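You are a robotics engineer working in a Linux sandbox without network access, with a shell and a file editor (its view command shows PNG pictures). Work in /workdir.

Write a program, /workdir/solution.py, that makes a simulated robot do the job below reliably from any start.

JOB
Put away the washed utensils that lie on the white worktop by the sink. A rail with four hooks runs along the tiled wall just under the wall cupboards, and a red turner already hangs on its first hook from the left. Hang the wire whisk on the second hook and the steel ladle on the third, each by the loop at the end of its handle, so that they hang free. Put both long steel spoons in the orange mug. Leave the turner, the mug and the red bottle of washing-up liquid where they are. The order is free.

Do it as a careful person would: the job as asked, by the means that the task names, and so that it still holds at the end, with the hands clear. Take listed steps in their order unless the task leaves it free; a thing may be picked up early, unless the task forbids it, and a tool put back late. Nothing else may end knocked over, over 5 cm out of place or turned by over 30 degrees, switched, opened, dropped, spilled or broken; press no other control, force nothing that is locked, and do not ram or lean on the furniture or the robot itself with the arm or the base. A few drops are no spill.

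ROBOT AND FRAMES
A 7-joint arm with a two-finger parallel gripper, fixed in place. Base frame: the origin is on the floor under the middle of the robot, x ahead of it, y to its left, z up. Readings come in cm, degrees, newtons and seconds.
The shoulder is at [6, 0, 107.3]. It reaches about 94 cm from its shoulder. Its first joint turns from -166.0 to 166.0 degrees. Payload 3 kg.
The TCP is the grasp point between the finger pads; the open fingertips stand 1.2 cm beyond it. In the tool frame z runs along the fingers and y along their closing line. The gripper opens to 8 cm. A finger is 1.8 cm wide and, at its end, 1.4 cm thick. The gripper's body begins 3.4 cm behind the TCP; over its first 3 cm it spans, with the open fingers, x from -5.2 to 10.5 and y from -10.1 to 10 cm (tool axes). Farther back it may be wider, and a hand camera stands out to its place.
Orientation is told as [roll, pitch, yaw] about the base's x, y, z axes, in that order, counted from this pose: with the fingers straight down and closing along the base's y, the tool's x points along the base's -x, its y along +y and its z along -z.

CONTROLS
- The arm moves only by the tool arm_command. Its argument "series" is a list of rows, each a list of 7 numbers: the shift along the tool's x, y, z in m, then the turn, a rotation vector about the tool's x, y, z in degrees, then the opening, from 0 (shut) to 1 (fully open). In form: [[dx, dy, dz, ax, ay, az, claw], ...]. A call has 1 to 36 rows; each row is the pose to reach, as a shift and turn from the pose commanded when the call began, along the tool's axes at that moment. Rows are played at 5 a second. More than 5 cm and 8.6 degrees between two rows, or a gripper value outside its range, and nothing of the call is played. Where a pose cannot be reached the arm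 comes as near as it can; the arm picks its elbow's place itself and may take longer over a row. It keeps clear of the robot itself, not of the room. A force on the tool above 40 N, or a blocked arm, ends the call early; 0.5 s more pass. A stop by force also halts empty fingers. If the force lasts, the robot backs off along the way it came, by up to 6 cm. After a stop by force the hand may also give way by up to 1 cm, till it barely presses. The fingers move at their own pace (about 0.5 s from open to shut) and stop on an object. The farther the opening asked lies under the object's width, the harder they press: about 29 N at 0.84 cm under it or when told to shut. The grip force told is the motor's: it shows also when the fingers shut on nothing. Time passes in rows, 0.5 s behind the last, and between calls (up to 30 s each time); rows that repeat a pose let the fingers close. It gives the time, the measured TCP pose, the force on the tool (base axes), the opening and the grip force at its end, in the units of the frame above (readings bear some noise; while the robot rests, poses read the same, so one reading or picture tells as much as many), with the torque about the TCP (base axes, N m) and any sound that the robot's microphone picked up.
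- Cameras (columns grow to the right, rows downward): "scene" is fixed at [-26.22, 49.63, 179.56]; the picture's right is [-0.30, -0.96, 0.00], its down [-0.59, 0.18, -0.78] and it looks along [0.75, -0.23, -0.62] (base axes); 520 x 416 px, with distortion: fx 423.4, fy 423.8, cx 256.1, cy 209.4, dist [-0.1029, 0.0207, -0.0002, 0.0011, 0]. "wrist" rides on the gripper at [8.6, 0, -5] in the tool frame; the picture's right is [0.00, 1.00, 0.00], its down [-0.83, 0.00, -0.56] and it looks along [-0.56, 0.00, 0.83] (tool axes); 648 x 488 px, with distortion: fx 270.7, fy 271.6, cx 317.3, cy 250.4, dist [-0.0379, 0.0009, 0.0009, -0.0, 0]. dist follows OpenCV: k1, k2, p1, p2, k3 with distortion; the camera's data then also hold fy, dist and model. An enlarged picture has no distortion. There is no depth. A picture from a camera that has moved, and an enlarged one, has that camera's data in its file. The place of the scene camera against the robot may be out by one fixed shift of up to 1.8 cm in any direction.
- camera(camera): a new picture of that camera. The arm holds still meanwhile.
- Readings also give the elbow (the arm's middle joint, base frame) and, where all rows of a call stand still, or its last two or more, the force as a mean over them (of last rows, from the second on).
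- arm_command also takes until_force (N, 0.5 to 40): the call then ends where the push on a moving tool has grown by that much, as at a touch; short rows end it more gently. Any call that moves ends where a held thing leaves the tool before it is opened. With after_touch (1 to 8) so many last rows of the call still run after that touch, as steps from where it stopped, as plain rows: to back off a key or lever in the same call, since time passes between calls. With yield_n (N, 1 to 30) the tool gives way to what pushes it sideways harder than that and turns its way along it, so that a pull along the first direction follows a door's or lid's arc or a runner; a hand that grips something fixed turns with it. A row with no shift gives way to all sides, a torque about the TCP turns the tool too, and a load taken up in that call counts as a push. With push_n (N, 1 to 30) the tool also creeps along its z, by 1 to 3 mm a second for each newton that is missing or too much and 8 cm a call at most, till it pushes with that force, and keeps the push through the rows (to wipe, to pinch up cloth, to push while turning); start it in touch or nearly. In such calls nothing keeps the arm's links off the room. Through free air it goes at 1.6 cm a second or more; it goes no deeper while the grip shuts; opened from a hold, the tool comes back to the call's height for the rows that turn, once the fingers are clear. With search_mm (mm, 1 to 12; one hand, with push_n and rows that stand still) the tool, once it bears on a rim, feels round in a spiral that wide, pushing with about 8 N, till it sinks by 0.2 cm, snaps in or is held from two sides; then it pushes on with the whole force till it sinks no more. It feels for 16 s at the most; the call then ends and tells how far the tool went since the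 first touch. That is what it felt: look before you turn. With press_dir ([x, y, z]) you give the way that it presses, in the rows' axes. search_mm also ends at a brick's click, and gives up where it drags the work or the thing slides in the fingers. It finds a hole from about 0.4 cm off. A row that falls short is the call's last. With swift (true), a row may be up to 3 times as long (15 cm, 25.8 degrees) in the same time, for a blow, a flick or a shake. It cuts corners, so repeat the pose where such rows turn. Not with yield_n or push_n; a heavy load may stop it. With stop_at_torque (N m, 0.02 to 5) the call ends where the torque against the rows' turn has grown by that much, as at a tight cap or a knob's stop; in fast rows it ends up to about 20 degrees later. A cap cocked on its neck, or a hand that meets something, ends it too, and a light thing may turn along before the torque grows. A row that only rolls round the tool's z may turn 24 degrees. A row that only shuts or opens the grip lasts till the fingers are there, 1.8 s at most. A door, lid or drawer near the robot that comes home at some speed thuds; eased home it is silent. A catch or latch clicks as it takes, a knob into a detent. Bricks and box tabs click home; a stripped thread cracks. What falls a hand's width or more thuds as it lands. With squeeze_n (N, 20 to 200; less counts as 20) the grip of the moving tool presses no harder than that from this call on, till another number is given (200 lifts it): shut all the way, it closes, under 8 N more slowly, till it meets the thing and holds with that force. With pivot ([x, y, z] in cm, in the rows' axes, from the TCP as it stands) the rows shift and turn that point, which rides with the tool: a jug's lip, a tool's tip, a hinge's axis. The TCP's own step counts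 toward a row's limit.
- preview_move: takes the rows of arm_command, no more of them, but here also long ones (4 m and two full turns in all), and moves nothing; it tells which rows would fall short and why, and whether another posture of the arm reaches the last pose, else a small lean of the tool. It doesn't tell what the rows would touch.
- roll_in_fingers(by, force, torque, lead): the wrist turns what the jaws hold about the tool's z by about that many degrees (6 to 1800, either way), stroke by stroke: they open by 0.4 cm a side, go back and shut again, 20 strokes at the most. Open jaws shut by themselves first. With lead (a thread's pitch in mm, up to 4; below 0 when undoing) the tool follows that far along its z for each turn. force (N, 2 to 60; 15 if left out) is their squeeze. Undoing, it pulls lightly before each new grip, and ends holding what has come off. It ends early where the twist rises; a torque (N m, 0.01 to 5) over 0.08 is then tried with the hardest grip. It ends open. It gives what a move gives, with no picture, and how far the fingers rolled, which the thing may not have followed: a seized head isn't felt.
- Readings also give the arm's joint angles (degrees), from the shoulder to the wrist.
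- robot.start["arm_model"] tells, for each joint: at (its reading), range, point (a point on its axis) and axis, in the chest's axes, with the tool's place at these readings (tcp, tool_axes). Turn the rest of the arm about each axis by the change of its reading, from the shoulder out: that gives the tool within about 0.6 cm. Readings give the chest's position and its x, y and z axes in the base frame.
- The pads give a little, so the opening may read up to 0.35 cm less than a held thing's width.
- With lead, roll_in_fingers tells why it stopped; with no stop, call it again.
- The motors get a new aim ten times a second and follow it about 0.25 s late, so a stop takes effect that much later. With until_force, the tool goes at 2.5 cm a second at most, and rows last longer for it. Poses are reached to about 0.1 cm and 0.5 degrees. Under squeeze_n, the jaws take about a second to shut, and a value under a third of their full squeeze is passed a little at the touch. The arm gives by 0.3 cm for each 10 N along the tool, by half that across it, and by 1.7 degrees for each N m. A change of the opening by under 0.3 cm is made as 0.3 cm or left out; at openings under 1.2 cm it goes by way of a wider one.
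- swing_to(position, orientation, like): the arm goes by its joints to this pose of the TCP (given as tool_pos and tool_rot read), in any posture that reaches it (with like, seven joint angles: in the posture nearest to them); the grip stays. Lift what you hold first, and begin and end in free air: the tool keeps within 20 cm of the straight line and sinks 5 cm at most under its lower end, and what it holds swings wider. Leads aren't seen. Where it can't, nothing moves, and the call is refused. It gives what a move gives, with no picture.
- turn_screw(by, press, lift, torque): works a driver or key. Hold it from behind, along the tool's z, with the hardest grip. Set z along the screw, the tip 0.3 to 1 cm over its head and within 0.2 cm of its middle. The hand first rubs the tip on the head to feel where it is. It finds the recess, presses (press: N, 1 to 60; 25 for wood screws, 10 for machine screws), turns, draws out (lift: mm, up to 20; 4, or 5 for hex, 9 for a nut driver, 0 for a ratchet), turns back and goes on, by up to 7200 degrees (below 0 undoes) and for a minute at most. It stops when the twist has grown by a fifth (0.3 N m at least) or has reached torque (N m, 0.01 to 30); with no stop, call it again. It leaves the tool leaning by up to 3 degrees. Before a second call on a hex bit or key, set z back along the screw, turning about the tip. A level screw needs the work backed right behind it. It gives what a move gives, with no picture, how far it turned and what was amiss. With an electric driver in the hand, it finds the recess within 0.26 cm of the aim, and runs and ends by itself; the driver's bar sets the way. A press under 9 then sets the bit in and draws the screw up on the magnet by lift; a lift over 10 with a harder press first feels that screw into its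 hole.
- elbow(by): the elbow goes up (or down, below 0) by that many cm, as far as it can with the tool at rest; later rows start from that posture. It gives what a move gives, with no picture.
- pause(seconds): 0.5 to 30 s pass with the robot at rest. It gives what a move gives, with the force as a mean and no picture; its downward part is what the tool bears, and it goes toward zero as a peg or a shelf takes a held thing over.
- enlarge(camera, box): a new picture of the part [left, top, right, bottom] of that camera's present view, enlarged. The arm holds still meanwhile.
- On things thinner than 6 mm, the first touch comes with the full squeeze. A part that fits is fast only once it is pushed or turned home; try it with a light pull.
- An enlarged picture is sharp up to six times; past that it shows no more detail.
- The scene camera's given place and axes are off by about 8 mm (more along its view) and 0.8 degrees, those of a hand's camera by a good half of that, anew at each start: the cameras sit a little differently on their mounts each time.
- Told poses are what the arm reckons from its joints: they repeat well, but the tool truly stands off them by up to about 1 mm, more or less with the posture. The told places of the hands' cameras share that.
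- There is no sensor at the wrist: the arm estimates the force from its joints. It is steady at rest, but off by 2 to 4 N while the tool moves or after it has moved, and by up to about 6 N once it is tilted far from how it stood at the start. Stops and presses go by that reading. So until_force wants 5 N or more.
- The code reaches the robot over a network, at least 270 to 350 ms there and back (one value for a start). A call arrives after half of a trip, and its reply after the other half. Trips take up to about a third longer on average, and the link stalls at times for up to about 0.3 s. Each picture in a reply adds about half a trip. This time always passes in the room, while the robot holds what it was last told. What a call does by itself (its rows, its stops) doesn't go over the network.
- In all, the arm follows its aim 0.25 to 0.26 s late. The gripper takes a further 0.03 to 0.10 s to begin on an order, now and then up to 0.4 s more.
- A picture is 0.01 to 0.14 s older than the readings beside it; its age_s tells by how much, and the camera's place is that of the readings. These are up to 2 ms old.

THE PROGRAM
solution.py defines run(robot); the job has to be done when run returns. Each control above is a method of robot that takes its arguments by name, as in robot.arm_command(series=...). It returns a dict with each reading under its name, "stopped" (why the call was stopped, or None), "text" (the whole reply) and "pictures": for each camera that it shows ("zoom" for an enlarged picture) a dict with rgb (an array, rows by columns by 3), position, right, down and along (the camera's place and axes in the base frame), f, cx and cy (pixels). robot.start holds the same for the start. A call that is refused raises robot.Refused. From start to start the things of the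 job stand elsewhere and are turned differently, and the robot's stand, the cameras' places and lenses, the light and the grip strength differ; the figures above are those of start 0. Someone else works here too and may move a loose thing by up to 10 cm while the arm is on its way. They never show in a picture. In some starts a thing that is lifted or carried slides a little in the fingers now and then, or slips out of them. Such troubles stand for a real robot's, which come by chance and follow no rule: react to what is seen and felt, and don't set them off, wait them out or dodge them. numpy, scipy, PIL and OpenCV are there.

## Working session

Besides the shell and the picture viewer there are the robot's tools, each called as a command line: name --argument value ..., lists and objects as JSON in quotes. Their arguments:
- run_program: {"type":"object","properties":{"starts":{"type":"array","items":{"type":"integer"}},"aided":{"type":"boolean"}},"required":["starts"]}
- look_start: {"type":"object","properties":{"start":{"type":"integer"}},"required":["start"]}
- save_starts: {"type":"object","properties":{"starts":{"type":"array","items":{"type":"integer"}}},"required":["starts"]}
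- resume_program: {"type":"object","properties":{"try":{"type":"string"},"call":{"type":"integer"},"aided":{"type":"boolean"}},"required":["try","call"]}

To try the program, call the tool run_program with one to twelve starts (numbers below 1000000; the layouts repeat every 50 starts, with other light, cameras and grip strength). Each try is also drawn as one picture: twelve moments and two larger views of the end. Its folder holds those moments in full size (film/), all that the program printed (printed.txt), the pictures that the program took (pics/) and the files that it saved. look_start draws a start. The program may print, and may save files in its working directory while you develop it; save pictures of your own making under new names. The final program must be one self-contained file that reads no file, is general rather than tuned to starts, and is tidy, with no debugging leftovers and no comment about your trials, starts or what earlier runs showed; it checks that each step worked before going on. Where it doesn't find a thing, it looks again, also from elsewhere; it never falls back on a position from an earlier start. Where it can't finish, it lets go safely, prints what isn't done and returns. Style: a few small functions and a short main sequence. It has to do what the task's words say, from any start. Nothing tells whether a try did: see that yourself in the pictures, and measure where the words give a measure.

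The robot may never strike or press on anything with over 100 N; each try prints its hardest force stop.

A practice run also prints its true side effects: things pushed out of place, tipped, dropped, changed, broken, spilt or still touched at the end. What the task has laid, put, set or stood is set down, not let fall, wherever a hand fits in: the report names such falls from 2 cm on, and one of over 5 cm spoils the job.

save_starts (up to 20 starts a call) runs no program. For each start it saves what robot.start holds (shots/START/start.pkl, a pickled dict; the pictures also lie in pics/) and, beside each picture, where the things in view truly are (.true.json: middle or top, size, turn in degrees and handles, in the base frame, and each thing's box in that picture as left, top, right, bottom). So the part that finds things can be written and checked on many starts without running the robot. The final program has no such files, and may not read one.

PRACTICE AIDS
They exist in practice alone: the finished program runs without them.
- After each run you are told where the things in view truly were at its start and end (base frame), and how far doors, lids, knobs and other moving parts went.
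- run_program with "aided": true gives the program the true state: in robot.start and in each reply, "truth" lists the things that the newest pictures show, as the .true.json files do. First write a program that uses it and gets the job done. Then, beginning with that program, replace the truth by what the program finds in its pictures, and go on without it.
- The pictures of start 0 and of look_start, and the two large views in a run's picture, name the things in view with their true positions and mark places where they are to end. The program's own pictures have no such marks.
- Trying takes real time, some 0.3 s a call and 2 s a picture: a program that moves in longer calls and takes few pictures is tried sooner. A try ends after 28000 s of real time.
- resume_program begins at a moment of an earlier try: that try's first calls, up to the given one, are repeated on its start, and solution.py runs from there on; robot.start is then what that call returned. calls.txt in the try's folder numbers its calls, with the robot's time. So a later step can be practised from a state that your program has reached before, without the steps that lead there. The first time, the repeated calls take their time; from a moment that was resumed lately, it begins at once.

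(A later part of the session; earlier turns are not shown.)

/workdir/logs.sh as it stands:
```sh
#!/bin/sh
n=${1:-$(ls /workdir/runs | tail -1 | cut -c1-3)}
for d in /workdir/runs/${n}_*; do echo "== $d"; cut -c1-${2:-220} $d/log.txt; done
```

```bash
cd /workdir; ./logs.sh "" 170 | grep -v "spot mug\|spot first\|spot second\|spot whisk\|kitchen"
```

```text
== /workdir/runs/036_start69
[31/84] spot ladle 0.63 [-22.02 -24.43] -0.48
[31/99]    truth ladle [-36.35 -23.95  95.4 ] -135.00 0
[94/230] hook whisk 0.66 [  0.4    0.03 142.53] [6, 7]
[108/262] close whisk 0.91 [ 0.13  0.15  0.01 -0.03  0.    0.39] 0.00 8
[118/287] close whisk 0.62 [ 0.53  0.38  0.04 -0.08 -0.    1.05] 0.00 10
[118/290] loop 0.58 [-15.44  -9.47  91.85] 18.68 [9, 11]
[146/352] close whisk 0.86 [ -0.24  -0.19   0.18 -18.69  -0.27   0.13] 0.00 12
[151/362] close whisk 0.85 [ -0.    -0.01   0.   -18.66  -0.05  -0.31] 0.00 13
[155/369] down [ 0.01 -0.07  0.02 -0.12 -0.23  0.23] [0.2, 1.1, -1.0] None
[157/374] grip 1.95 37.90
[158/378]    TRUE in hand pick [-4.89 -0.1  -1.53  2.59  0.07  1.61] 
[160/387] held whisk 1.05 [-0.   -0.05 -0.   -0.    0.   -0.04] 1.95 14
[160/387] bar 0.02 0.43
[160/396] plan 124 [array([-88., -48.,  20.]), array([-60., -90., -10.])] [ -94.26    4.9   147.91  109.97 -131.03   51.62 -131.7 ]
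[187/483] held whisk 0.62 [ 0.   -0.3   0.    0.    0.   -0.42] 1.95 15
[187/483] bar -0.04 0.60
[193/505] hook again 0.42 [-0.21  0.14  0.16] [16, 17, 18]
[193/510] held whisk 0.55 [-0.   -0.08 -0.   -0.    0.   -0.11] 1.95 19
[193/510] bar -0.02 0.62
[199/526] lowered 0 [-1.47 -0.    0.96] [-1.5, 0.2, 1.1] None
[201/534] tug [-1.53 -0.02  0.91] [-2.2, 2.8, 0.1] stopped in row 7: the force on the tool changed by as much as was asked; the commanded pose now lies on the row's line,
[207/557] swung [-3.8, -4.3, 0.3] None
[211/573]    TRUE in hand hang [-3.03 -4.27 -4.09  3.21 -1.54  0.37] [ 1.86 -4.17 -2.56  0.62 -1.61 -1.24]
[219/595] hangs whisk 0.75 20
[219/595] ROLL 0.00
[229/625] close ladle 0.81 [ 0.69  0.2  -0.06  0.03  0.    0.37] 0.00 21
[240/647] close ladle 0.89 [-0.    0.05  0.    0.03 -0.    0.3 ] 0.00 22
[244/654] down [ 0.    0.01  0.03 -0.12 -0.1   0.25] [-0.8, 0.2, 0.6] None
[246/658] grip 1.18 38.00
[248/663]    TRUE in hand pick [ 2.03 -0.09 -2.85  7.36  0.02  0.25] 
[250/672] held ladle 1.24 [-0.   -0.21  0.06  0.   -0.41 -0.15] 1.18 23
[258/695] DROP -70.11 [-17.96 -27.   101.03]
[259/699]    TRUE in hand run [ 1.19 -2.55 -2.88  6.22  0.4  -0.89] [-0.85 -2.46 -0.02 -1.14  0.39 -1.14]
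[293/786] spot ladle 0.55 [-16.11 -26.19] 3.64
[293/804] spot ladle 0.55 [-16.1  -26.18] 3.66
[293/804]    truth ladle [-30.52 -22.53  93.9 ] -138.00 83
[293/804] ROLL -84.00
[335/900] close ladle 0.77 [-0.32 -0.   -0.28  0.15  1.66 -0.17] -84.00 29
[351/932] touched [-1.4, -0.6, -0.3] stopped in row 35: the force on the tool changed by as much as was asked; the commanded pose now lies on the row's line, as far along
[358/958] righted [-2.0, 3.0, 9.1] None [0.09 0.17 0.39]
[360/963] FAILED the arm stopped: short of its aim
[386/1037] spot ladle 0.59 [-16.2  -28.57] -4.20
[386/1051] spot ladle 0.57 [-16.2  -28.58] -4.23
[386/1051]    truth ladle [-30.4  -30.17  95.  ] -134.00 37
[386/1051] ROLL 54.00
[423/1127] close ladle 0.74 [-0.11  0.23 -0.32  0.04  1.38  1.  ] 54.00 34
[438/1161] touched [-0.9, -1.4, 0.3] stopped in row 36: the force on the tool changed by as much as was asked; the commanded pose now lies on the row's line, as far along
[444/1183] righted [0.9, -0.5, 9.8] None [0.04 0.01 0.17]
[448/1195]    truth ladle [-30.41 -24.51  95.  ] -131.00 28
[449/1203] close ladle 0.92 [  0.97   1.6   -0.09 -29.12  -1.54   9.64] -30.00 35
[485/1278] touched [-0.9, 0.5, 0.5] stopped in row 35: the force on the tool changed by as much as was asked; the commanded pose now lies on the row's line, as far along 
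[489/1293] righted [-4.4, -0.1, 11.7] None [-0.03  0.15  0.3 ]
[493/1305]    truth ladle [-30.05 -28.97  95.  ] -131.00 32
[494/1313] close ladle 1.05 [-0.03 -0.59  0.   29.5  -0.51 -5.81] 30.00 36
[509/1344] touched [-0.2, 0.1, 0.2] stopped in row 35: the force on the tool changed by as much as was asked; the commanded pose now lies on the row's line, as far along 
[513/1356] righted [-0.8, -4.7, 14.1] None [-0.   -0.07  0.34]
[517/1367]    truth ladle [-30.34 -24.44  95.  ] -131.00 28
[518/1376] close ladle 0.92 [  0.11   0.68  -0.01 -29.49  -0.53   5.87] -30.00 37
[533/1409] touched [-1.5, 0.7, 0.7] stopped in row 34: the force on the tool changed by as much as was asked; the commanded pose now lies on the row's line, as far along 
[537/1421] righted [-3.6, 1.3, 13.0] None [-0.    0.09  0.35]
[541/1433]    truth ladle [-30.05 -28.97  95.  ] -131.00 32
[541/1433] FAILED the ladle will not lie on its handle
[564/1502] spot ladle 0.67 [-15.96 -26.64] 1.71
[564/1512]    truth ladle [-30.13 -28.93  95.  ] -131.00 32
[564/1512] ROLL 30.00
[600/1579] close ladle 1.02 [ 0.71 -0.01 -0.06 -0.01 -0.09 -0.15] 30.00 43
[615/1609] touched [-0.4, 0.5, 0.7] stopped in row 35: the force on the tool changed by as much as was asked; the commanded pose now lies on the row's line, as far along 
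[619/1623] righted [0.6, -1.5, 11.3] None [ 0.01 -0.2   0.3 ]
[623/1633]    truth ladle [-30.27 -24.4   95.  ] -131.00 28
[625/1642] close ladle 0.90 [  0.05   0.42  -0.   -29.55  -0.36   5.24] -30.00 44
[639/1671] touched [-0.8, 1.2, 0.3] stopped in row 34: the force on the tool changed by as much as was asked; the commanded pose now lies on the row's line, as far along 
[643/1684] righted [-4.4, 1.8, 10.7] None [0.02 0.06 0.3 ]
[647/1694]    truth ladle [-29.99 -28.93  95.  ] -131.00 32
[666/1743] close ladle 1.03 [ 0.1  -0.4  -0.01 29.55 -0.37 -5.27] 30.00 45
[682/1777] touched [-1.5, 1.6, 0.0] stopped in row 35: the force on the tool changed by as much as was asked; the commanded pose now lies on the row's line, as far along 
[686/1790] righted [0.2, -4.0, 13.7] None [ 0.03 -0.09  0.3 ]
[690/1801]    truth ladle [-30.13 -24.4   95.  ] -131.00 28
[691/1810] close ladle 0.93 [  0.1    0.4   -0.01 -29.55  -0.35   5.22] -30.00 46
[706/1843] touched [-1.2, 0.6, 0.9] stopped in row 35: the force on the tool changed by as much as was asked; the commanded pose now lies on the row's line, as far along 
[710/1854] righted [-4.0, 0.8, 11.8] None [-0.02  0.08  0.3 ]
[714/1866]    truth ladle [-29.85 -28.93  95.  ] -131.00 32
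[714/1866] FAILED the ladle will not lie on its handle
[737/1931] spot ladle 0.63 [-15.11 -26.69] 1.06
[737/1937]    truth ladle [-29.81 -29.    95.  ] -131.00 32
[737/1937] ROLL 30.00
[761/1990] close ladle 1.03 [ 0.28  0.06 -0.06  0.03  0.2   0.34] 30.00 51
[776/2025] touched [-0.8, 0.1, 0.4] stopped in row 35: the force on the tool changed by as much as was asked; the commanded pose now lies on the row's line, as far along 
[780/2038] righted [-1.1, -2.6, 12.2] None [ 0.   -0.09  0.3 ]
[784/2047]    truth ladle [-29.94 -24.48  95.  ] -131.00 28
[785/2056] close ladle 0.92 [  0.14   0.6   -0.01 -29.51  -0.49   5.73] -30.00 52
[800/2087] touched [-0.4, -0.1, 0.2] stopped in row 35: the force on the tool changed by as much as was asked; the commanded pose now lies on the row's line, as far along
[804/2100] righted [-4.9, 0.8, 14.0] None [0.01 0.08 0.29]
[808/2110]    truth ladle [-29.6  -28.93  95.  ] -131.00 32
[810/2119] close ladle 1.04 [-0.14 -0.6   0.01 29.5  -0.51 -5.8 ] 30.00 53
[825/2155] touched [-1.5, 0.7, 1.2] stopped in row 36: the force on the tool changed by as much as was asked; the commanded pose now lies on the row's line, as far along 
[829/2169] righted [0.5, -3.8, 12.2] None [ 0.03 -0.13  0.27]
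[832/2181]    truth ladle [-29.87 -24.41  95.  ] -131.00 28
[834/2190] close ladle 0.94 [  0.02   0.44  -0.   -29.55  -0.37   5.29] -30.00 54
[850/2223] touched [-0.6, 0.0, 0.5] stopped in row 35: the force on the tool changed by as much as was asked; the commanded pose now lies on the row's line, as far along 
[853/2233] righted [-4.9, 0.4, 14.3] None [0.02 0.1  0.29]
[857/2242]    truth ladle [-29.46 -28.93  95.  ] -131.00 32
[857/2242] FAILED the ladle will not lie on its handle
[885/2324] spot ladle 0.61 [-15.35 -26.69] 1.08
[885/2333]    truth ladle [-29.52 -28.93  95.  ] -131.00 32
[885/2333] ROLL 30.00
[922/2419] close ladle 1.03 [ 0.82  0.06 -0.11  0.02  0.14  0.25] 30.00 60
[938/2450] STOP right_ladle stopped in row 34: the force on the tool passed its limit at 40 N (the readings are from a [0.6, 1.3, -0.4] [ 143.9  -34.2 -111.3  117.1  -38.
[938/2450] touched [0.6, 1.3, -0.4] stopped in row 34: the force on the tool passed its limit at 40 N (the readings are from after the stop); the commanded pose is now th
[941/2464] righted [0.8, -2.0, 13.1] None [ 0.13 -0.1   0.29]
[945/2476]    truth ladle [-29.81 -23.98  95.  ] -130.00 28
[947/2485] close ladle 0.90 [ -0.04   1.35   0.   -29.39  -0.8    6.88] -30.00 61
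[979/2559] STOP right_ladle stopped in row 34: the force on the tool passed its limit at 40 N (the readings are from a [-1.3, 0.4, -0.3] [ -26.1   23.6   57.7  119.7  -26
[979/2559] touched [-1.3, 0.4, -0.3] stopped in row 34: the force on the tool passed its limit at 40 N (the readings are from after the stop); the commanded pose is now t
[983/2574] righted [-5.6, -0.1, 13.7] None [0.   0.08 0.29]
[987/2587]    truth ladle [-29.38 -28.51  95.  ] -130.00 32
[988/2595] close ladle 1.02 [-0.02 -0.68  0.   29.49 -0.52 -5.86] 30.00 62
[1003/2626] touched [0.0, 0.7, 0.0] stopped in row 35: the force on the tool changed by as much as was asked; the commanded pose now lies on the row's line, as far along 
[1007/2641] righted [-0.7, -2.8, 11.7] None [ 0.01 -0.09  0.33]
[1011/2653]    truth ladle [-29.6  -24.06  95.  ] -130.00 28
[1016/2671] close ladle 0.90 [  0.14   0.48  -0.01 -29.53  -0.41   5.43] -30.00 63
[1034/2707] touched [-0.5, 1.2, 0.8] stopped in row 35: the force on the tool changed by as much as was asked; the commanded pose now lies on the row's line, as far along
[1038/2718] righted [-5.9, 2.4, 14.3] None [0.01 0.1  0.3 ]
[1042/2731]    truth ladle [-29.1  -28.51  95.  ] -130.00 32
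[1042/2731] FAILED the ladle will not lie on its handle
[1058/2786] spot ladle 0.65 [-14.53 -26.06] 2.07
[1058/2793]    truth ladle [-29.08 -28.39  95.  ] -130.00 32
[1058/2793] ROLL 30.00
[1085/2857] close ladle 1.01 [ 0.21  0.22 -0.14  0.03  0.23  0.4 ] 30.00 68
[1102/2889] touched [-0.3, 1.7, 1.4] stopped in row 35: the force on the tool changed by as much as was asked; the commanded pose now lies on the row's line, as far along
[1106/2900] righted [1.1, -0.5, 11.6] None [-0.02 -0.17  0.3 ]
[1110/2913]    truth ladle [-29.58 -23.94  95.  ] -130.00 28
[1115/2930] close ladle 0.90 [ -0.06   0.39   0.01 -29.55  -0.35   5.23] -30.00 69
[1133/2973] touched [-0.2, 1.3, 0.1] stopped in row 35: the force on the tool changed by as much as was asked; the commanded pose now lies on the row's line, as far along
[1137/2987] righted [-2.2, 2.3, 10.6] None [-0.01  0.1   0.28]
[1140/3001]    truth ladle [-29.08 -28.39  95.  ] -130.00 32
[1142/3010] close ladle 1.00 [-0.06 -0.38  0.01 29.56 -0.32 -5.1 ] 30.00 70
[1158/3044] touched [-0.5, 0.2, -0.3] stopped in row 35: the force on the tool changed by as much as was asked; the commanded pose now lies on the row's line, as far alon
[1162/3057] righted [-0.7, -3.1, 11.9] None [-0.03 -0.24  0.29]
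[1166/3070]    truth ladle [-29.44 -23.94  95.  ] -130.00 28
[1167/3080] close ladle 0.94 [  0.12   0.43  -0.01 -29.55  -0.36   5.26] -30.00 71
[1183/3116] touched [-1.3, 0.8, 0.3] stopped in row 35: the force on the tool changed by as much as was asked; the commanded pose now lies on the row's line, as far along
[1187/3127] righted [-4.2, 0.2, 11.2] None [0.01 0.06 0.31]
[1191/3139]    truth ladle [-28.93 -28.39  95.  ] -130.00 32
[1191/3139] FAILED the ladle will not lie on its handle
[1215/3219] spot ladle 0.60 [-14.77 -25.95] 2.52
[1215/3234]    truth ladle [-28.95 -28.55  95.  ] -130.00 32
[1215/3234] ROLL 30.00
[1258/3324] close ladle 0.99 [ 0.61  0.06 -0.09  0.03  0.18  0.31] 30.00 77
[1286/3388] touched [-1.1, 1.5, 0.2] stopped in row 35: the force on the tool changed by as much as was asked; the commanded pose now lies on the row's line, as far along
[1290/3403] righted [0.4, -2.6, 11.2] None [-0.02 -0.29  0.27]
[1294/3415]    truth ladle [-29.45 -24.09  95.  ] -130.00 28
[1298/3429] close ladle 0.89 [  0.05   0.65  -0.   -29.49  -0.52   5.84] -30.00 78
[1313/3462] touched [-0.7, 1.6, 1.0] stopped in row 35: the force on the tool changed by as much as was asked; the commanded pose now lies on the row's line, as far along
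[1316/3472] righted [-3.7, 0.5, 12.0] None [-0.02  0.04  0.31]
[1320/3480]    truth ladle [-28.88 -27.91  95.2 ] -130.00 22
[1322/3489] close ladle 0.82 [ 0.33 -0.57 -0.03 29.48 -0.56 -5.98] 30.00 79
[1338/3519] touched [-1.2, 0.5, 1.1] stopped in row 35: the force on the tool changed by as much as was asked; the commanded pose now lies on the row's line, as far along
[1341/3533] righted [0.1, -0.2, 11.9] None [ 0.05 -0.08  0.35]
[1345/3545]    truth ladle [-29.24 -23.88  95.  ] -129.00 28
[1351/3566] close ladle 0.90 [ -0.36   0.99   0.03 -29.39  -0.82   6.97] -30.00 80
[1369/3606] touched [-1.2, -0.1, 0.5] stopped in row 35: the force on the tool changed by as much as was asked; the commanded pose now lies on the row's line, as far alon
[1373/3620] righted [-5.5, 2.6, 13.4] None [0.   0.03 0.34]
[1376/3629]    truth ladle [-28.81 -27.7   95.2 ] -129.00 22
[1376/3629] FAILED the ladle will not lie on its handle
[1400/3699] spot ladle 0.60 [-14.84 -25.29] 4.02
[1400/3707]    truth ladle [-28.71 -27.65  95.2 ] -129.00 22
[1400/3707] ROLL 30.00
[1432/3776] close ladle 0.90 [ 0.8  -0.18  0.03 -0.11 -0.73 -1.27] 30.00 85
[1448/3808] touched [-0.7, 0.6, 2.1] stopped in row 36: the force on the tool changed by as much as was asked; the commanded pose now lies on the row's line, as far along
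[1452/3822] righted [1.9, -1.3, 12.5] None [ 0.07 -0.25  0.28]
[1456/3833]    truth ladle [-28.91 -23.62  95.  ] -129.00 28
[1457/3842] close ladle 0.92 [  0.36   0.97  -0.03 -29.36  -0.9    7.27] -30.00 86
[1473/3876] touched [-1.0, 0.8, 1.0] stopped in row 35: the force on the tool changed by as much as was asked; the commanded pose now lies on the row's line, as far along
[1477/3889] righted [-5.5, 1.3, 12.9] None [-0.04  0.06  0.33]
[1481/3898]    truth ladle [-28.5  -27.44  95.2 ] -128.00 23
[1482/3906] close ladle 0.92 [-0.55 -0.54  0.05 29.45 -0.64 -6.29] 30.00 87
[1498/3939] touched [-1.5, 1.2, 0.5] stopped in row 35: the force on the tool changed by as much as was asked; the commanded pose now lies on the row's line, as far along
[1502/3951] righted [1.8, -4.0, 13.8] None [ 0.01 -0.33  0.28]
[1506/3961]    truth ladle [-28.91 -23.48  95.  ] -128.00 28
[1507/3969] close ladle 0.94 [  0.39   0.73  -0.04 -29.45  -0.64   6.3 ] -30.00 88
[1522/3997] touched [-0.4, 1.3, 0.4] stopped in row 35: the force on the tool changed by as much as was asked; the commanded pose now lies on the row's line, as far along
[1526/4008] righted [-5.0, 1.4, 12.1] None [-0.03  0.04  0.31]
[1530/4016]    truth ladle [-28.5 -27.3  95.2] -128.00 23
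[1530/4016] FAILED the ladle will not lie on its handle
== /workdir/runs/036_start70
[25/78] spot ladle 0.67 [-22.14 -24.23] 0.00
[25/97]    truth ladle [-36.43 -23.89  95.4 ] 180.00 0
[94/235] hook whisk 0.64 [ -0.05  -0.11 142.54] [5, 6]
[106/262] close whisk 0.85 [-0.49  0.34 -0.03 -0.01 -0.    0.19] 0.00 7
[114/284] close whisk 0.55 [ 0.1  -0.    0.01 -0.03  0.    0.48] 0.00 9
[114/288] loop 0.60 [-22.49 -12.67  92.24] 17.19 [8, 10]
[132/329] close whisk 0.80 [ -0.18  -0.24  -0.21 -17.12  -0.23  -0.9 ] 0.00 11
[137/340] close whisk 0.36 [ -0.     0.25  -0.08 -17.27   0.17   1.11] 0.00 12
[137/340] FAILED the whisk is no longer where it was seen
[162/407] spot ladle 0.80 [-22.18 -24.26] -0.04
[162/427]    truth ladle [-36.71 -24.08  95.4 ] 180.00 0
[225/562] hook whisk 0.61 [ -0.27  -0.14 142.55] [18, 19]
[234/586] close whisk 0.87 [-0.5   0.01 -0.04 -0.03 -0.    0.37] 0.00 20
[241/608] close whisk 0.66 [ 0.01  0.07  0.   -0.06 -0.    0.77] 0.00 22
[241/612] loop 0.57 [-27.98 -11.54  92.08] 17.99 [21, 23]
[260/650] close whisk 0.81 [  0.1    0.03  -0.11 -17.92  -0.43  -0.85] 0.00 24
[265/660] close whisk 0.81 [ -0.     0.03  -0.01 -18.01   0.04   0.28] 0.00 25
[269/667] down [-0.02 -0.04  0.03 -0.17 -0.18  0.02] [-1.5, 0.1, 1.1] None
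[271/671] grip 1.98 21.80
[272/675]    TRUE in hand pick [-4.62 -0.08 -1.59  2.83  0.02  1.58] 
[274/682] held whisk 0.92 [-0.    0.04 -0.    0.   -0.    0.09] 1.98 26
[274/682] bar 0.00 0.61
[274/687] plan 92 [array([-86., -39.,   6.]), array([-63., -75.,  -7.])] [  46.14    3.97  -31.55  102.04 -110.63   65.34 -138.78]
[295/746] held whisk 1.09 [-0.   -0.07 -0.    0.   -0.   -0.17] 1.98 27
[295/746] bar -0.04 0.45
[302/770] hook again 0.47 [ 0.02 -0.14 -0.11] [28, 29, 30]
[302/775] held whisk 0.70 [-0.   -0.06 -0.   -0.   -0.    0.03] 1.98 31
[302/775] bar 0.00 0.45
[308/791] lowered 0 [-1.37  0.03  1.02] [1.1, 0.5, 0.0] None
[310/797] tug [-1.52  0.09  0.86] [4.2, 2.5, -0.4] stopped in row 6: the force on the tool changed by as much as was asked; the commanded pose now lies on the row's line,
[314/818] swung [-1.5, 1.1, 1.0] None
[318/833]    TRUE in hand hang [-2.78 -4.91 -3.79  3.49 -2.14  0.45] [ 1.85 -4.83 -2.2   0.66 -2.16 -1.13]
[324/848] hangs whisk 0.74 32
[324/848] ROLL 0.00
[333/873] close ladle 0.88 [ 0.19 -0.53 -0.02 -0.11  0.   -1.23] 0.00 33
[345/896] close ladle 0.72 [-0.01  0.56  0.    0.13  0.    1.43] 0.00 34
[349/903] down [-0.   -0.03 -0.02 -0.1   0.1   0.01] [-2.3, 0.2, 0.1] None
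[350/907] grip 1.18 22.30
[352/912]    TRUE in hand pick [ 2.71 -0.16 -3.04  8.3  -0.04 -0.49] 
[354/919]    TRUE in hand pick [ 2.18 -0.08 -3.26  8.11 -0.06 -1.5 ] [-0.52  0.07 -0.22 -0.19 -0.02 -1.01]
[354/921] held ladle 1.35 [  0.     0.01  -0.08  -0.   -11.89  -0.  ] 1.18 35
[360/941] DROP -69.94 [-18.02 -27.07 100.92]
[362/946]    TRUE in hand run [ 4.69 -5.92  3.01 10.75 -6.65  4.44] [ 2.5  -5.83  6.27  2.64 -6.59  5.94]
[393/1030] spot ladle 0.56 [-17.24 -30.93] 1.96
[393/1049] spot ladle 0.56 [-17.23 -30.9 ] 2.02
[393/1049]    truth ladle [-31.51 -27.35  94.5 ] 177.00 52
[393/1049] ROLL -54.00
[393/1049] FAILED the arm can't get there
[449/1176] spot ladle 0.59 [-17.14 -31.2 ] 1.23
[449/1190] spot ladle 0.58 [-17.12 -31.2 ] 1.22
[449/1190]    truth ladle [-31.47 -27.43  94.5 ] 177.00 52
[449/1190] ROLL -54.00
[449/1190] FAILED the arm can't get there
[498/1301] spot ladle 0.57 [-16.91 -30.83] 2.24
[498/1312] spot ladle 0.56 [-17.25 -30.82] 2.03
[498/1312]    truth ladle [-31.36 -27.36  94.5 ] 177.00 52
[498/1312] ROLL -54.00
[498/1312] FAILED the arm can't get there
[540/1420] spot ladle 0.57 [-17.09 -31.17] 1.54
[540/1435] spot ladle 0.57 [-17.1  -31.14] 1.63
[540/1435]    truth ladle [-31.41 -27.47  94.5 ] 177.00 52
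[540/1435] ROLL -54.00
[540/1435] FAILED the arm can't get there
[587/1542] spot ladle 0.57 [-17.26 -30.86] 1.94
[587/1553] spot ladle 0.57 [-17.27 -30.87] 1.91
[587/1553]    truth ladle [-31.37 -27.38  94.5 ] 177.00 52
[587/1553] ROLL -54.00
[587/1553] FAILED the arm can't get there
[629/1651] spot ladle 0.59 [-17.25 -31.02] 1.59
[629/1665] spot ladle 0.59 [-17.24 -31.04] 1.53
[629/1665]    truth ladle [-31.4  -27.46  94.5 ] 177.00 52
[629/1665] ROLL -54.00
[629/1665] FAILED the arm can't get there
[677/1776] spot ladle 0.57 [-16.44 -31.12] 1.07
[677/1786] spot ladle 0.58 [-16.49 -31.03] 1.39
[677/1786]    truth ladle [-31.36 -27.42  94.5 ] 177.00 52
[677/1786] ROLL -54.00
[677/1786] FAILED the arm can't get there
```

```bash
cd /workdir && wc -l src/*.py && cat src/a_geometry.py src/b_model.py src/c_arm.py
```

```text
   81 src/a_geometry.py
  100 src/b_model.py
  278 src/c_arm.py
  187 src/d_view.py
   33 src/e_kitchen.py
  131 src/f_things.py
   55 src/g_survey.py
  225 src/h_pick.py
  160 src/i_hang.py
  112 src/j_mug.py
   72 src/k_job.py
 1434 total
"""Hang the whisk and the ladle on their hooks and stand both long spoons in the mug.

Lengths are in cm, angles in degrees and poses are 4 x 4 matrices.  Once the kitchen has been found in the
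pictures, all is reckoned in its frame: x towards the wall, y to the left along it, z up from the floor, with
the origin under the second hook.
"""
import collections
import contextlib
import copy
import itertools

import cv2
import numpy as np
from scipy import ndimage
from scipy.spatial.transform import Rotation

X, Y, Z = np.eye(3)
RANDOM = np.random.default_rng(0)


class Failed(Exception):
    """A step did not work."""


# ---------------------------------------------------------------- geometry

def unit(v):
    return np.asarray(v, float) / np.linalg.norm(v, axis=-1, keepdims=True)


def pose(position=(0, 0, 0), axes=np.eye(3)):
    T = np.eye(4)
    T[:3, :3], T[:3, 3] = axes, position
    return T


def turn(axis, angle):
    return pose(axes=Rotation.from_rotvec(np.asarray(axis, float) * angle, degrees=True).as_matrix())


def nudge(six):
    """The pose made of a shift and a rotation vector."""
    return pose(six[:3]) @ turn(six[3:], 1)


def as_six(T):
    return np.r_[T[:3, 3], Rotation.from_matrix(T[:3, :3]).as_rotvec(degrees=True)]


def between(A, B):
    """Pose B as seen from pose A."""
    return np.linalg.solve(A, B)


def back(tool, distance):
    return tool @ pose(-distance * Z)


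def heading(v):
    return np.degrees(np.arctan2(v[1], v[0]))


def carry(T, points):
    return np.asarray(points, float) @ T[:3, :3].T + T[:3, 3]


def carry_balls(T, balls):
    return np.c_[carry(T, balls[:, :3]), balls[:, 3]]


def ball_row(first, last, count):
    """Balls (x, y, z, radius) evenly spaced from one to another."""
    return np.linspace(first, last, count)


def glide(A, B, step, swivel):
    """Poses after A up to B, at most so many cm and degrees apart."""
    six = as_six(between(A, B))
    count = int(max(np.linalg.norm(six[:3]) / step, np.linalg.norm(six[3:]) / swivel)) + 1
    return [A @ nudge(six * (k + 1) / count) for k in range(count)]


# ---------------------------------------------------------------- the arm and the kitchen as bodies

LINKS = [(0, 0, 0), (0, 0, -90), (0, 31.6, 90), (8.25, 0, 90), (-8.25, 38.4, -90), (0, 0, 90), (8.8, 0, 90)]
SENSE, ZERO = np.array([1, 1, 1, -1, 1, -1, 1]), np.array([0, 0, 0, 0, 0, 180, 180])
LOWEST, HIGHEST = np.array([-160, -95, -160, 33, -160, -29, -206]), np.array([160, 95, 160, 166, 160, 157, 116])
SHOULDER, WRIST_TO_TCP = np.array([6, 0, 107.3]), 20.7
FINGERS_DOWN = np.diag([-1.0, 1, -1])
ARM_BALLS = {2: [(0, 0, -18, 6.2), (0, 0, -10, 6.2), (4, 2, -4, 6.2), (8.25, 5, 0, 6)],
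             3: [(0, 0, 5, 6), (-4, 4, 1, 6.2), (-8.25, 10, 0, 6.2)],
             4: [(0, 0, -22, 6), (0, 4, -18, 5), (0, 8, -13, 3.8), (0, 9, -8, 3.8), (0, 8.3, 0, 5.2), (0, 4, 0, 5.4)],
             5: [(0, 0, 0.8, 5.2), (8.8, 4.3, 0, 5.3), (8.8, -1.5, 0, 4.8)]}
HAND_BALLS = np.vstack([ball_row((0, -8.3, z, 2.1), (0, 8.3, z, 2.1), 9) for z in (-5.2, -8.2)]
                       + [[(0, 0, -13.5, 5), (0, 7.5, -12, 2.8), (0, -7.5, -12, 2.8), (-3.8, 0, -6.4, 2.9),
                           (5.5, 0, -8, 1.4), (9.4, 0, -6.2, 2.4)]])
STAND_BALLS = np.vstack([ball_row((4, 0, 80, 11), (6, 0, 107, 10), 4), ball_row((-16, 17, 76, 4), (-16, 17, 150, 4), 14),
                         ball_row((-13, 10, 155, 9), (-13, 26, 155, 9), 3)])

WORKTOP = 91.0
FRONT, RIGHT_END, WALL = -56.2, -92.3, 5.5
SINK = (-46.7, 3.3, -6.8, 46.2)
FURNITURE = np.array([                                 # boxes: lowest corner, highest corner
    [(FRONT, -300, 0), (99, 300, WORKTOP)],
    [(FRONT - 4, -300, 0), (99, 300, 86)],             # handles of the floor units
    [(WALL, -300, 0), (99, 300, 300)],
    [(-27.8, -300, 151.5), (99, 300, 300)],            # wall cupboards
    [(-32.5, -300, 155), (99, 300, 300)],              # their handles
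    [(1.2, -30, 146), (99, 20, 150)],                  # rail
    [(-22.5, 18, 110), (3, 23, 128.5)],                # tap
    [(-5, 10, 91), (3, 26, 112)],
    [(-22, 32, 91), (99, 300, 128)],                   # second tap and soap
    [(-60, 50, 91), (99, 300, 135)],                   # things beyond the sink
    [(-1.5, 8.3, 119), (2, 11.7, 144)],                # turner
    [(-2, 6, 110), (2, 14, 120)],
    [(-7, -42.5, 91), (2, -33, 114)],                  # bottle
    [(-25.2, -67.5, 91), (99, -44.2, 117)],            # waste dryer
    [(-28.5, -60.5, 110), (-24, -51, 116)],            # the handle of its lid
    [(-25, -91, 91), (99, -69.5, 132.5)],              # water purifier
    [(-39, -91, 116), (99, -69.5, 132.5)],
    [(-37.5, -88.5, 91), (99, -71.5, 93.3)],           # its tray
    [(-60, -300, 0), (99, -93, 104)],                  # things on the next table
    [(-30, -300, 0), (99, -91, 150)]])


def link_poses(base, joints):
    """For n postures, the poses of the seven links and of the tool: n x 8 x 4 x 4."""
    angles = np.radians(np.atleast_2d(joints) * SENSE + ZERO)
    T, poses = base @ pose(SHOULDER), []
    for (length, offset, twist), c, s in zip(LINKS, np.cos(angles.T), np.sin(angles.T)):
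        ct, st = np.cos(np.radians(twist)), np.sin(np.radians(twist))
        step = np.tile([[0, 0, 0, length], [0, 0, -st, -st * offset], [0, 0, ct, ct * offset], [0, 0, 0, 1]], (len(c), 1, 1))
        step[:, :3, :2] = np.array([[c, -s], [s * ct, c * ct], [s * st, c * st]]).transpose(2, 0, 1)
        T = T @ step
        poses.append(T)
    return np.stack(poses + [T @ pose(WRIST_TO_TCP * Z)], 1)


def solve_joints(base, goal, seeds, rounds=40):
    """The postures near the seeds that bring the tool to the goal, and which of them do."""
    joints = np.array(np.atleast_2d(seeds), float)
    for _ in range(rounds):
        links = link_poses(base, joints)
        tool = links[:, 7]
        miss = np.c_[(goal[:3, 3] - tool[:, :3, 3]) / 30,
                     Rotation.from_matrix(goal[:3, :3] @ tool[:, :3, :3].transpose(0, 2, 1)).as_rotvec()]
        there = np.abs(miss).max(1) < 0.002
        if there.all():
            break
        axes = links[:, :7, :3, 2] * SENSE[:, None]
        J = np.concatenate([np.cross(axes, tool[:, None, :3, 3] - links[:, :7, :3, 3]) / 30, axes], 2)
        J[((joints <= LOWEST) | (joints >= HIGHEST)) & (RANDOM.random(joints.shape) < 0.7)] = 0
        step = (J @ np.linalg.solve(J.transpose(0, 2, 1) @ J + 0.001 * np.eye(6), miss[..., None]))[..., 0]
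        step *= 0.5 / np.maximum(np.abs(step).max(1, keepdims=True), 0.5)
        joints = np.clip(joints + np.degrees(step), LOWEST, HIGHEST)
    return joints, there


def placed(poses, balls):
    """Balls that ride on each of n poses: n x balls x 4."""
    balls = np.asarray(balls, float)
    centres = balls[:, :3] @ poses[:, :3, :3].transpose(0, 2, 1) + poses[:, None, :3, 3]
    return np.concatenate([centres, np.broadcast_to(balls[:, 3:], centres.shape[:2] + (1,))], 2)


def gap_to_boxes(balls, boxes):
    x, y, z = (np.maximum(boxes[:, 0, k] - balls[..., k, None], balls[..., k, None] - boxes[:, 1, k]) for k in range(3))
    distance = np.sqrt(sum(np.maximum(outside, 0) ** 2 for outside in (x, y, z))) + np.minimum(np.maximum(np.maximum(x, y), z), 0)
    return (distance.min(-1) - balls[..., 3]).min(-1, initial=99)


def gap_to_balls(balls, others):
    a, b = balls[..., :3], others[..., :3].swapaxes(-1, -2)
    distance = np.sqrt(np.abs((a ** 2).sum(-1, keepdims=True) + (b ** 2).sum(-2, keepdims=True) - 2 * a @ b))
    return ((distance - others[..., None, :, 3]).min(-1, initial=99) - balls[..., 3]).min(-1, initial=99)


def finger_balls(opening):
    return np.array([(x, side * (opening / 2 + y), z, r) for side in (-1, 1)
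                     for x, y, z, r in ((0.3, 0.7, 0.5, 0.7), (-0.3, 0.7, 0.5, 0.7), (0, 0.7, -0.5, 0.9), (0, 1.7, -2.2, 1.2))])


# ---------------------------------------------------------------- moving

NO_BALLS = np.zeros((0, 4))
MOST_ELBOW_LEAN = 0.55                                 # the sine of it; farther out the robot picks postures of its own
OVER_THINGS = WORKTOP + 9                              # between places the hand keeps above all that lies about
SAFE = np.array([(FRONT + 6, -70, 0), (0, SINK[2] - 11, 120)])     # what slips in this box falls a short way, onto the worktop


def connect(ends, free):
    """A chain of postures between two, by two random trees that grow together; empty if they don't."""
    trees = [[[end]] for end in ends]
    for attempt in range(1500):
        sample = ends[0] + RANDOM.random() * (ends[1] - ends[0]) + RANDOM.normal(0, min(8 + attempt / 3, 60), 7)
        sample, reached = np.clip(sample, LOWEST, HIGHEST), []
        for tree in trees:
            branch = min(tree, key=lambda way: np.linalg.norm(way[-1] - sample))
            nearer = branch[-1] + 20 * unit(sample - branch[-1] + 1e-9)
            if free(branch[-1], sample):
                tree.append(branch + [sample])
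                reached.append(tree[-1])
            elif free(branch[-1], nearer):
                tree.append(branch + [nearer])
        if len(reached) == 2:
            return reached[0] + reached[1][-2::-1]
    return []


def shortened(way, free):
    """The chain of postures, with its corners left out or pulled in as far as there is room."""
    for _ in range(30 * len(way)):
        k = RANDOM.integers(1, len(way) - 1)
        corner = way[k] + RANDOM.random(7) ** 2 * ((way[k - 1] + way[k + 1]) / 2 - way[k])
        if len(way) > 3 and free(way[k - 1], way[k + 1]):
            del way[k]
        elif free(way[k - 1], corner, way[k + 1]):
            way[k] = corner
    return way


class Arm:
    """The robot, with what is known of the room round it."""

    def __init__(self, robot):
        self.robot = robot
        self.base = np.eye(4)                          # the robot's place in the kitchen
        self.mount = np.eye(4)                         # the hand camera's true place, seen from its told one
        self.clutter = {}                              # balls round each loose thing, by name
        self.holding, self.held = None, np.eye(4)      # the name of the held thing and its pose in the tool's frame
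        self.load = NO_BALLS                           # balls round it, in the same frame
        self.refused = []                              # postures that the robot would not go to
        self.reading = robot.start
        self.told = self.measured()                    # the pose last commanded, in the robot's frame
        self.opening = min(8.0, self.width)

    def measured(self):
        axes = Rotation.from_euler("xyz", self.reading["tool_rot"], degrees=True).as_matrix() @ FINGERS_DOWN
        return pose(self.reading["tool_pos"], axes)

    tool = property(lambda self: self.base @ self.measured())
    aim = property(lambda self: self.base @ self.told)
    joints = property(lambda self: np.array(self.reading["joint angles"], float))
    width = property(lambda self: self.reading["gripper_width"])

    @contextlib.contextmanager
    def allowing(self, name):
        """For a while, let the hand come to the named thing."""
        balls = self.clutter.pop(name)
        try:
            yield
        finally:
            self.clutter[name] = balls

    def emptied(self):
        """A twin for planning that leaves the load out."""
        twin = copy.copy(self)
        twin.load = NO_BALLS
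        return twin

    def tool_for(self, place):
        """The tool's pose that puts the held thing in this one."""
        return place @ np.linalg.inv(self.held)

    def gap(self, balls, boxes=FURNITURE):
        """For n sets of balls, the room that each leaves."""
        around = np.vstack([carry_balls(self.base, STAND_BALLS[4:]), *self.clutter.values()])
        return np.minimum(gap_to_boxes(balls, boxes), gap_to_balls(balls, around))

    def hand_room(self, tools, opening=None):
        """For n poses of the tool, the room round the hand and its load.  Only the fingers may touch the worktop."""
        fingers = np.vstack([finger_balls(self.opening if opening is None else opening), self.load])
        return np.minimum(self.gap(placed(tools, HAND_BALLS)), self.gap(placed(tools, fingers), FURNITURE[2:]) + 0.3)

    def room(self, joints, opening=None, above=0):
        """For n postures, the room round the arm, its hand and its load; the last two also keep above a height."""
        links = link_poses(self.base, joints)
        limbs = {k: placed(links[:, k], balls) for k, balls in ARM_BALLS.items()}
        hand, load = placed(links[:, 7], np.vstack([HAND_BALLS, finger_balls(self.opening)])), placed(links[:, 7], self.load)
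        trunk = np.concatenate([limbs[2], placed(np.tile(self.base, (len(links), 1, 1)), STAND_BALLS[:4])], 1)
        return np.min([self.hand_room(links[:, 7], opening), self.gap(np.concatenate([*limbs.values()], 1)) - 1,
                       gap_to_balls(np.concatenate([limbs[5], hand], 1), trunk) - 1,
                       gap_to_balls(load, np.concatenate([trunk, limbs[3], limbs[4]], 1)),
                       np.concatenate([hand, load], 1).dot([0, 0, 1, -1]).min(1) - above,
                       60 * (MOST_ELBOW_LEAN - np.abs(links[:, 3, 2, 2])),
                       *[np.abs(joints - posture).max(1) / 4 - 2 for posture in self.refused]], 0)

    def ranked(self, tools, costs, opening=None):
        """The numbers of those poses that are free and within reach, the cheapest and most comfortable first."""
        tools = np.array(tools)
        wrist = tools[:, :3, 3] - WRIST_TO_TCP * tools[:, :3, 2] - carry(self.base, SHOULDER)
        reach = np.hypot((wrist * tools[:, :3, 2]).sum(1), np.linalg.norm(np.cross(wrist, tools[:, :3, 2]), axis=1) - LINKS[6][0])
        room = self.hand_room(tools, opening)
        costs = costs + 2 * np.exp(-np.maximum(room, 0)) + np.exp((np.abs(reach - 47) - 23) / 2)
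        return [k for k in np.argsort(costs) if room[k] > 0.4 and 22 < reach[k] < 70.8]

    def plan(self, ways, opening, away=0):
        """Of the ways, which come best first, an early one that the arm follows with ease: its number and first posture.

        At the end of a way the hand lets go and draws back by 'away'."""
        options, empty = [], self.emptied()
        for number, way in enumerate(ways):
            if options and len(options) > 4 * (min(options)[0] - 1):
                break
            poses = [T for A, B in zip(way, way[1:]) for T in glide(A, B, 3, 10)]
            retreat = glide(way[-1], back(way[-1], away), 3, 10)
            if min(self.hand_room(np.array([way[0], *poses]), opening).min(), empty.hand_room(np.array(retreat), opening).min()) > 0.3:
                starts = self.postures(way[0])
                paths = self.follow(starts[self.room(starts, opening) > 0.3][:12], poses + retreat)
                rooms = np.array([min(self.room(path[:-len(retreat)], opening).min(), empty.room(path, opening).min()) for path in paths])
                costs = [self.strain(path).max() + np.abs(path[0] - self.joints).mean() / 100 for path in paths] + np.exp(-rooms)
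                if (rooms > 0.3).any():
                    best = np.argmin(costs + 99 * (rooms <= 0.3))
                    options.append((costs[best] + len(options) / 10, number, paths[best][0]))
        if not options:
            raise Failed("the arm can't get there")
        return min(options)[1:]

    def postures(self, goal, count=60):
        """Postures that put the tool at the goal, the handiest first."""
        seeds = RANDOM.uniform(LOWEST, HIGHEST, (count, 7))
        reach = carry(np.linalg.inv(self.base), goal[:3, 3]) - SHOULDER
        seeds[:, :3] = RANDOM.normal((np.degrees(np.arctan2(reach[1], reach[0])), 10, 0), (35, 30, 45), (count, 3))
        seeds[0] = self.joints
        joints, there = solve_joints(self.base, goal, np.clip(seeds, LOWEST, HIGHEST))
        joints = joints[there]
        return joints[np.argsort(self.strain(joints) + np.abs(joints - self.joints).mean(1) / 100)]

    def strain(self, joints):
        """How near postures are to the joints' limits, to a straight wrist and to a dropped elbow."""
        slack = np.minimum(joints - LOWEST, HIGHEST - joints)
        elbow = link_poses(self.base, joints)[:, 3, 2, 3]
        return np.exp(-slack / 8).sum(1) + np.exp(-(joints[:, 5] / 12) ** 2) / 2 + (140 - elbow) / 25

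    def follow(self, starts, poses):
        """The postures that the arm passes through along the poses, from each of the starts from which it can."""
        paths = starts[:, None]
        for goal in poses:
            joints, there = solve_joints(self.base, goal, paths[:, -1], 12)
            paths = np.hstack([paths, joints[:, None]])[there & (np.abs(joints - paths[:, -1]).max(1) < 30)]
        return paths

    def go_along(self, joints, poses):
        """How many of the poses the arm gets through with ease from this posture, and its posture there."""
        for count, goal in enumerate(poses):
            paths = self.follow(joints[None], [goal])
            if not len(paths) or self.room(paths[0, 1:], above=OVER_THINGS)[0] < min(2, self.room(paths[0, :1])[0] - 0.1):
                return count, joints
            joints = paths[0, 1]
        return len(poses), joints

    def route(self, goal, stray):
        """Postures on a free way from the present one to the goal, if one is found.  A load may stray so far from where it is safe."""
        ends = np.array([self.joints, goal])
        at_ends = self.room(ends, above=OVER_THINGS)
        middle = lambda joints: placed(link_poses(self.base, joints)[:, 7], self.load)[..., :3].mean(1) if len(self.load) else SAFE
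        bounds = np.vstack([SAFE, middle(ends)])

        def free(*corners):
            line = np.vstack([np.linspace(a, b, int(np.abs(b - a).max() / 2) + 2) for a, b in zip(corners, corners[1:])])
            from_ends = np.abs(line[:, None] - ends).max(2)
            return ((np.abs(middle(line) - (bounds.min(0) + bounds.max(0)) / 2) < np.ptp(bounds, axis=0) / 2 + stray).all()
                    and (self.room(line, above=OVER_THINGS) > np.minimum(3, (at_ends - 0.3 + from_ends / 12).min(1))).all())

        return list(ends) if free(*ends) else shortened(connect(ends, free), free)

    def swing(self, start, goal):
        """Go straight in the joints, in steps that are the shorter the less room there is; tells whether the arm did."""
        line = np.linspace(start, goal, 9)
        tools = link_poses(np.eye(4), line)[:, 7]
        places = tools[:, :3, 3]
        bulge = np.linalg.norm(places - np.linspace(places[0], places[-1], 9), axis=1).max()
        if np.abs(goal - start).max() > max(22, 4 * self.room(line).min()) or bulge > 6 or places[:, 2].min() < places[[0, -1], 2].min() - 2:
            return self.swing(start, line[4]) and self.swing(line[4], goal)
        with contextlib.suppress(self.robot.Refused):
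            angles = Rotation.from_matrix(tools[-1, :3, :3] @ FINGERS_DOWN).as_euler("xyz", degrees=True)
            self.reading = self.robot.swing_to(position=places[-1].tolist(), orientation=angles.tolist(), like=goal.tolist())
            self.arrived(tools[-1])
            if np.abs(self.joints - goal)[3:].max() < 8:
                return True
        note("refused", start, goal, self.joints)
        self.refused.append(goal)
        return False

    def arrived(self, told, may_stop=False):
        off = as_six(between(told, self.measured()))
        short = np.linalg.norm(off[:3]) > 0.8 or np.linalg.norm(off[3:]) > 4
        self.told = self.measured() if self.reading["stopped"] or short else told
        if (self.reading["stopped"] or short) and not may_stop:
            raise Failed(f"the arm stopped: {self.reading['stopped'] or 'short of its aim'}")

    def travel(self, goal):
        for stray in (2, 10, 99, 99):
            way = self.route(goal, stray)
            if way and all(self.swing(start, end) for start, end in zip(way, way[1:])):
                return
        raise Failed("the arm finds no way there")

    def move(self, *poses, step=4.0, swivel=8.0, openings=(), **options):
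        """Take the tool through the poses in straight lines, then the fingers through the openings."""
        rows = [(T, self.opening) for A, B in zip((self.aim, *poses), poses) for T in glide(A, B, step, swivel)]
        rows += [(poses[-1] if poses else self.aim, opening) for opening in openings]
        self.opening = rows[-1][1]
        for k in range(0, len(rows), 36):
            series = [[*(as_six(between(self.aim, T)) / (100, 100, 100, 1, 1, 1)), opening / 8] for T, opening in rows[k:k + 36]]
            self.reading = self.robot.arm_command(series=np.array(series).tolist(), **options)
            self.arrived(between(self.base, rows[k:k + 36][-1][0]), may_stop=bool(options))
            if self.reading["stopped"]:
                break

    def approach(self, goal):
        """Go near things, slowly enough to stop gently at one that is not where it seems."""
        self.move(goal, step=0.5, until_force=14)
        if self.reading["stopped"]:
            raise Failed("the hand met something on its way")

    def release(self, openings, distance):
        """Open the fingers step by step and draw the hand straight back."""
        self.move(openings=openings)
        self.holding, self.load = None, NO_BALLS
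        self.move(back(self.aim, distance), step=1.5)

    def look(self, points=None, margin=1.0):
        """A picture from the hand camera, enlarged round the points if any are given."""
        if points is None:
            return View(self, self.robot.camera(camera="wrist")["pictures"]["wrist"])
        start = self.robot.start["pictures"]["wrist"]
        size = np.array(start["rgb"].shape[1::-1])
        seen = carry(np.linalg.inv(self.tool @ self.lens), np.atleast_2d(points))
        pixels = start["f"] * seen[:, :2] / seen[:, 2:] + (start["cx"], start["cy"])
        half = np.ptp(pixels, axis=0) / 2 + margin * start["f"] / seen[:, 2].min()
        half = size * np.clip((half / size).max(), 1 / 12, 0.499)
        middle = np.clip((pixels.max(0) + pixels.min(0)) / 2, half, size - half)
        box = np.r_[middle - half, middle + half].round().astype(int).tolist()
        return View(self, self.robot.enlarge(camera="wrist", box=box)["pictures"]["zoom"])

    @property
    def lens(self):
        """The hand camera's pose in the tool's frame."""
        start = self.robot.start
        axes = Rotation.from_euler("xyz", start["tool_rot"], degrees=True).as_matrix() @ FINGERS_DOWN
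        return between(pose(start["tool_pos"], axes), camera_pose(start["pictures"]["wrist"])) @ self.mount

    def face(self, target, eyes, rolls=range(0, 360, 30)):
        """Go with the empty hand where its camera looks at the target from the first of the eyes that it can get to, and open it."""
        for eye in eyes:
            along = unit(np.subtract(target, eye))
            right = unit(np.cross(along, Z + 0.01 * X))
            upright = pose(eye, np.c_[right, np.cross(along, right), along])
            joints = np.vstack([self.postures(upright @ turn(Z, roll) @ turn(X, -12) @ np.linalg.inv(self.lens), 8) for roll in rolls])
            joints = joints[self.room(joints, 8, OVER_THINGS) > 2]
            if len(joints):
                break
        else:
            raise Failed("no free place to look from")
        self.travel(joints[np.argmin(self.strain(joints) + np.abs(joints - self.joints).mean(1) / 25)])
        if self.opening < 8:
            self.move(openings=(8, 8))
```

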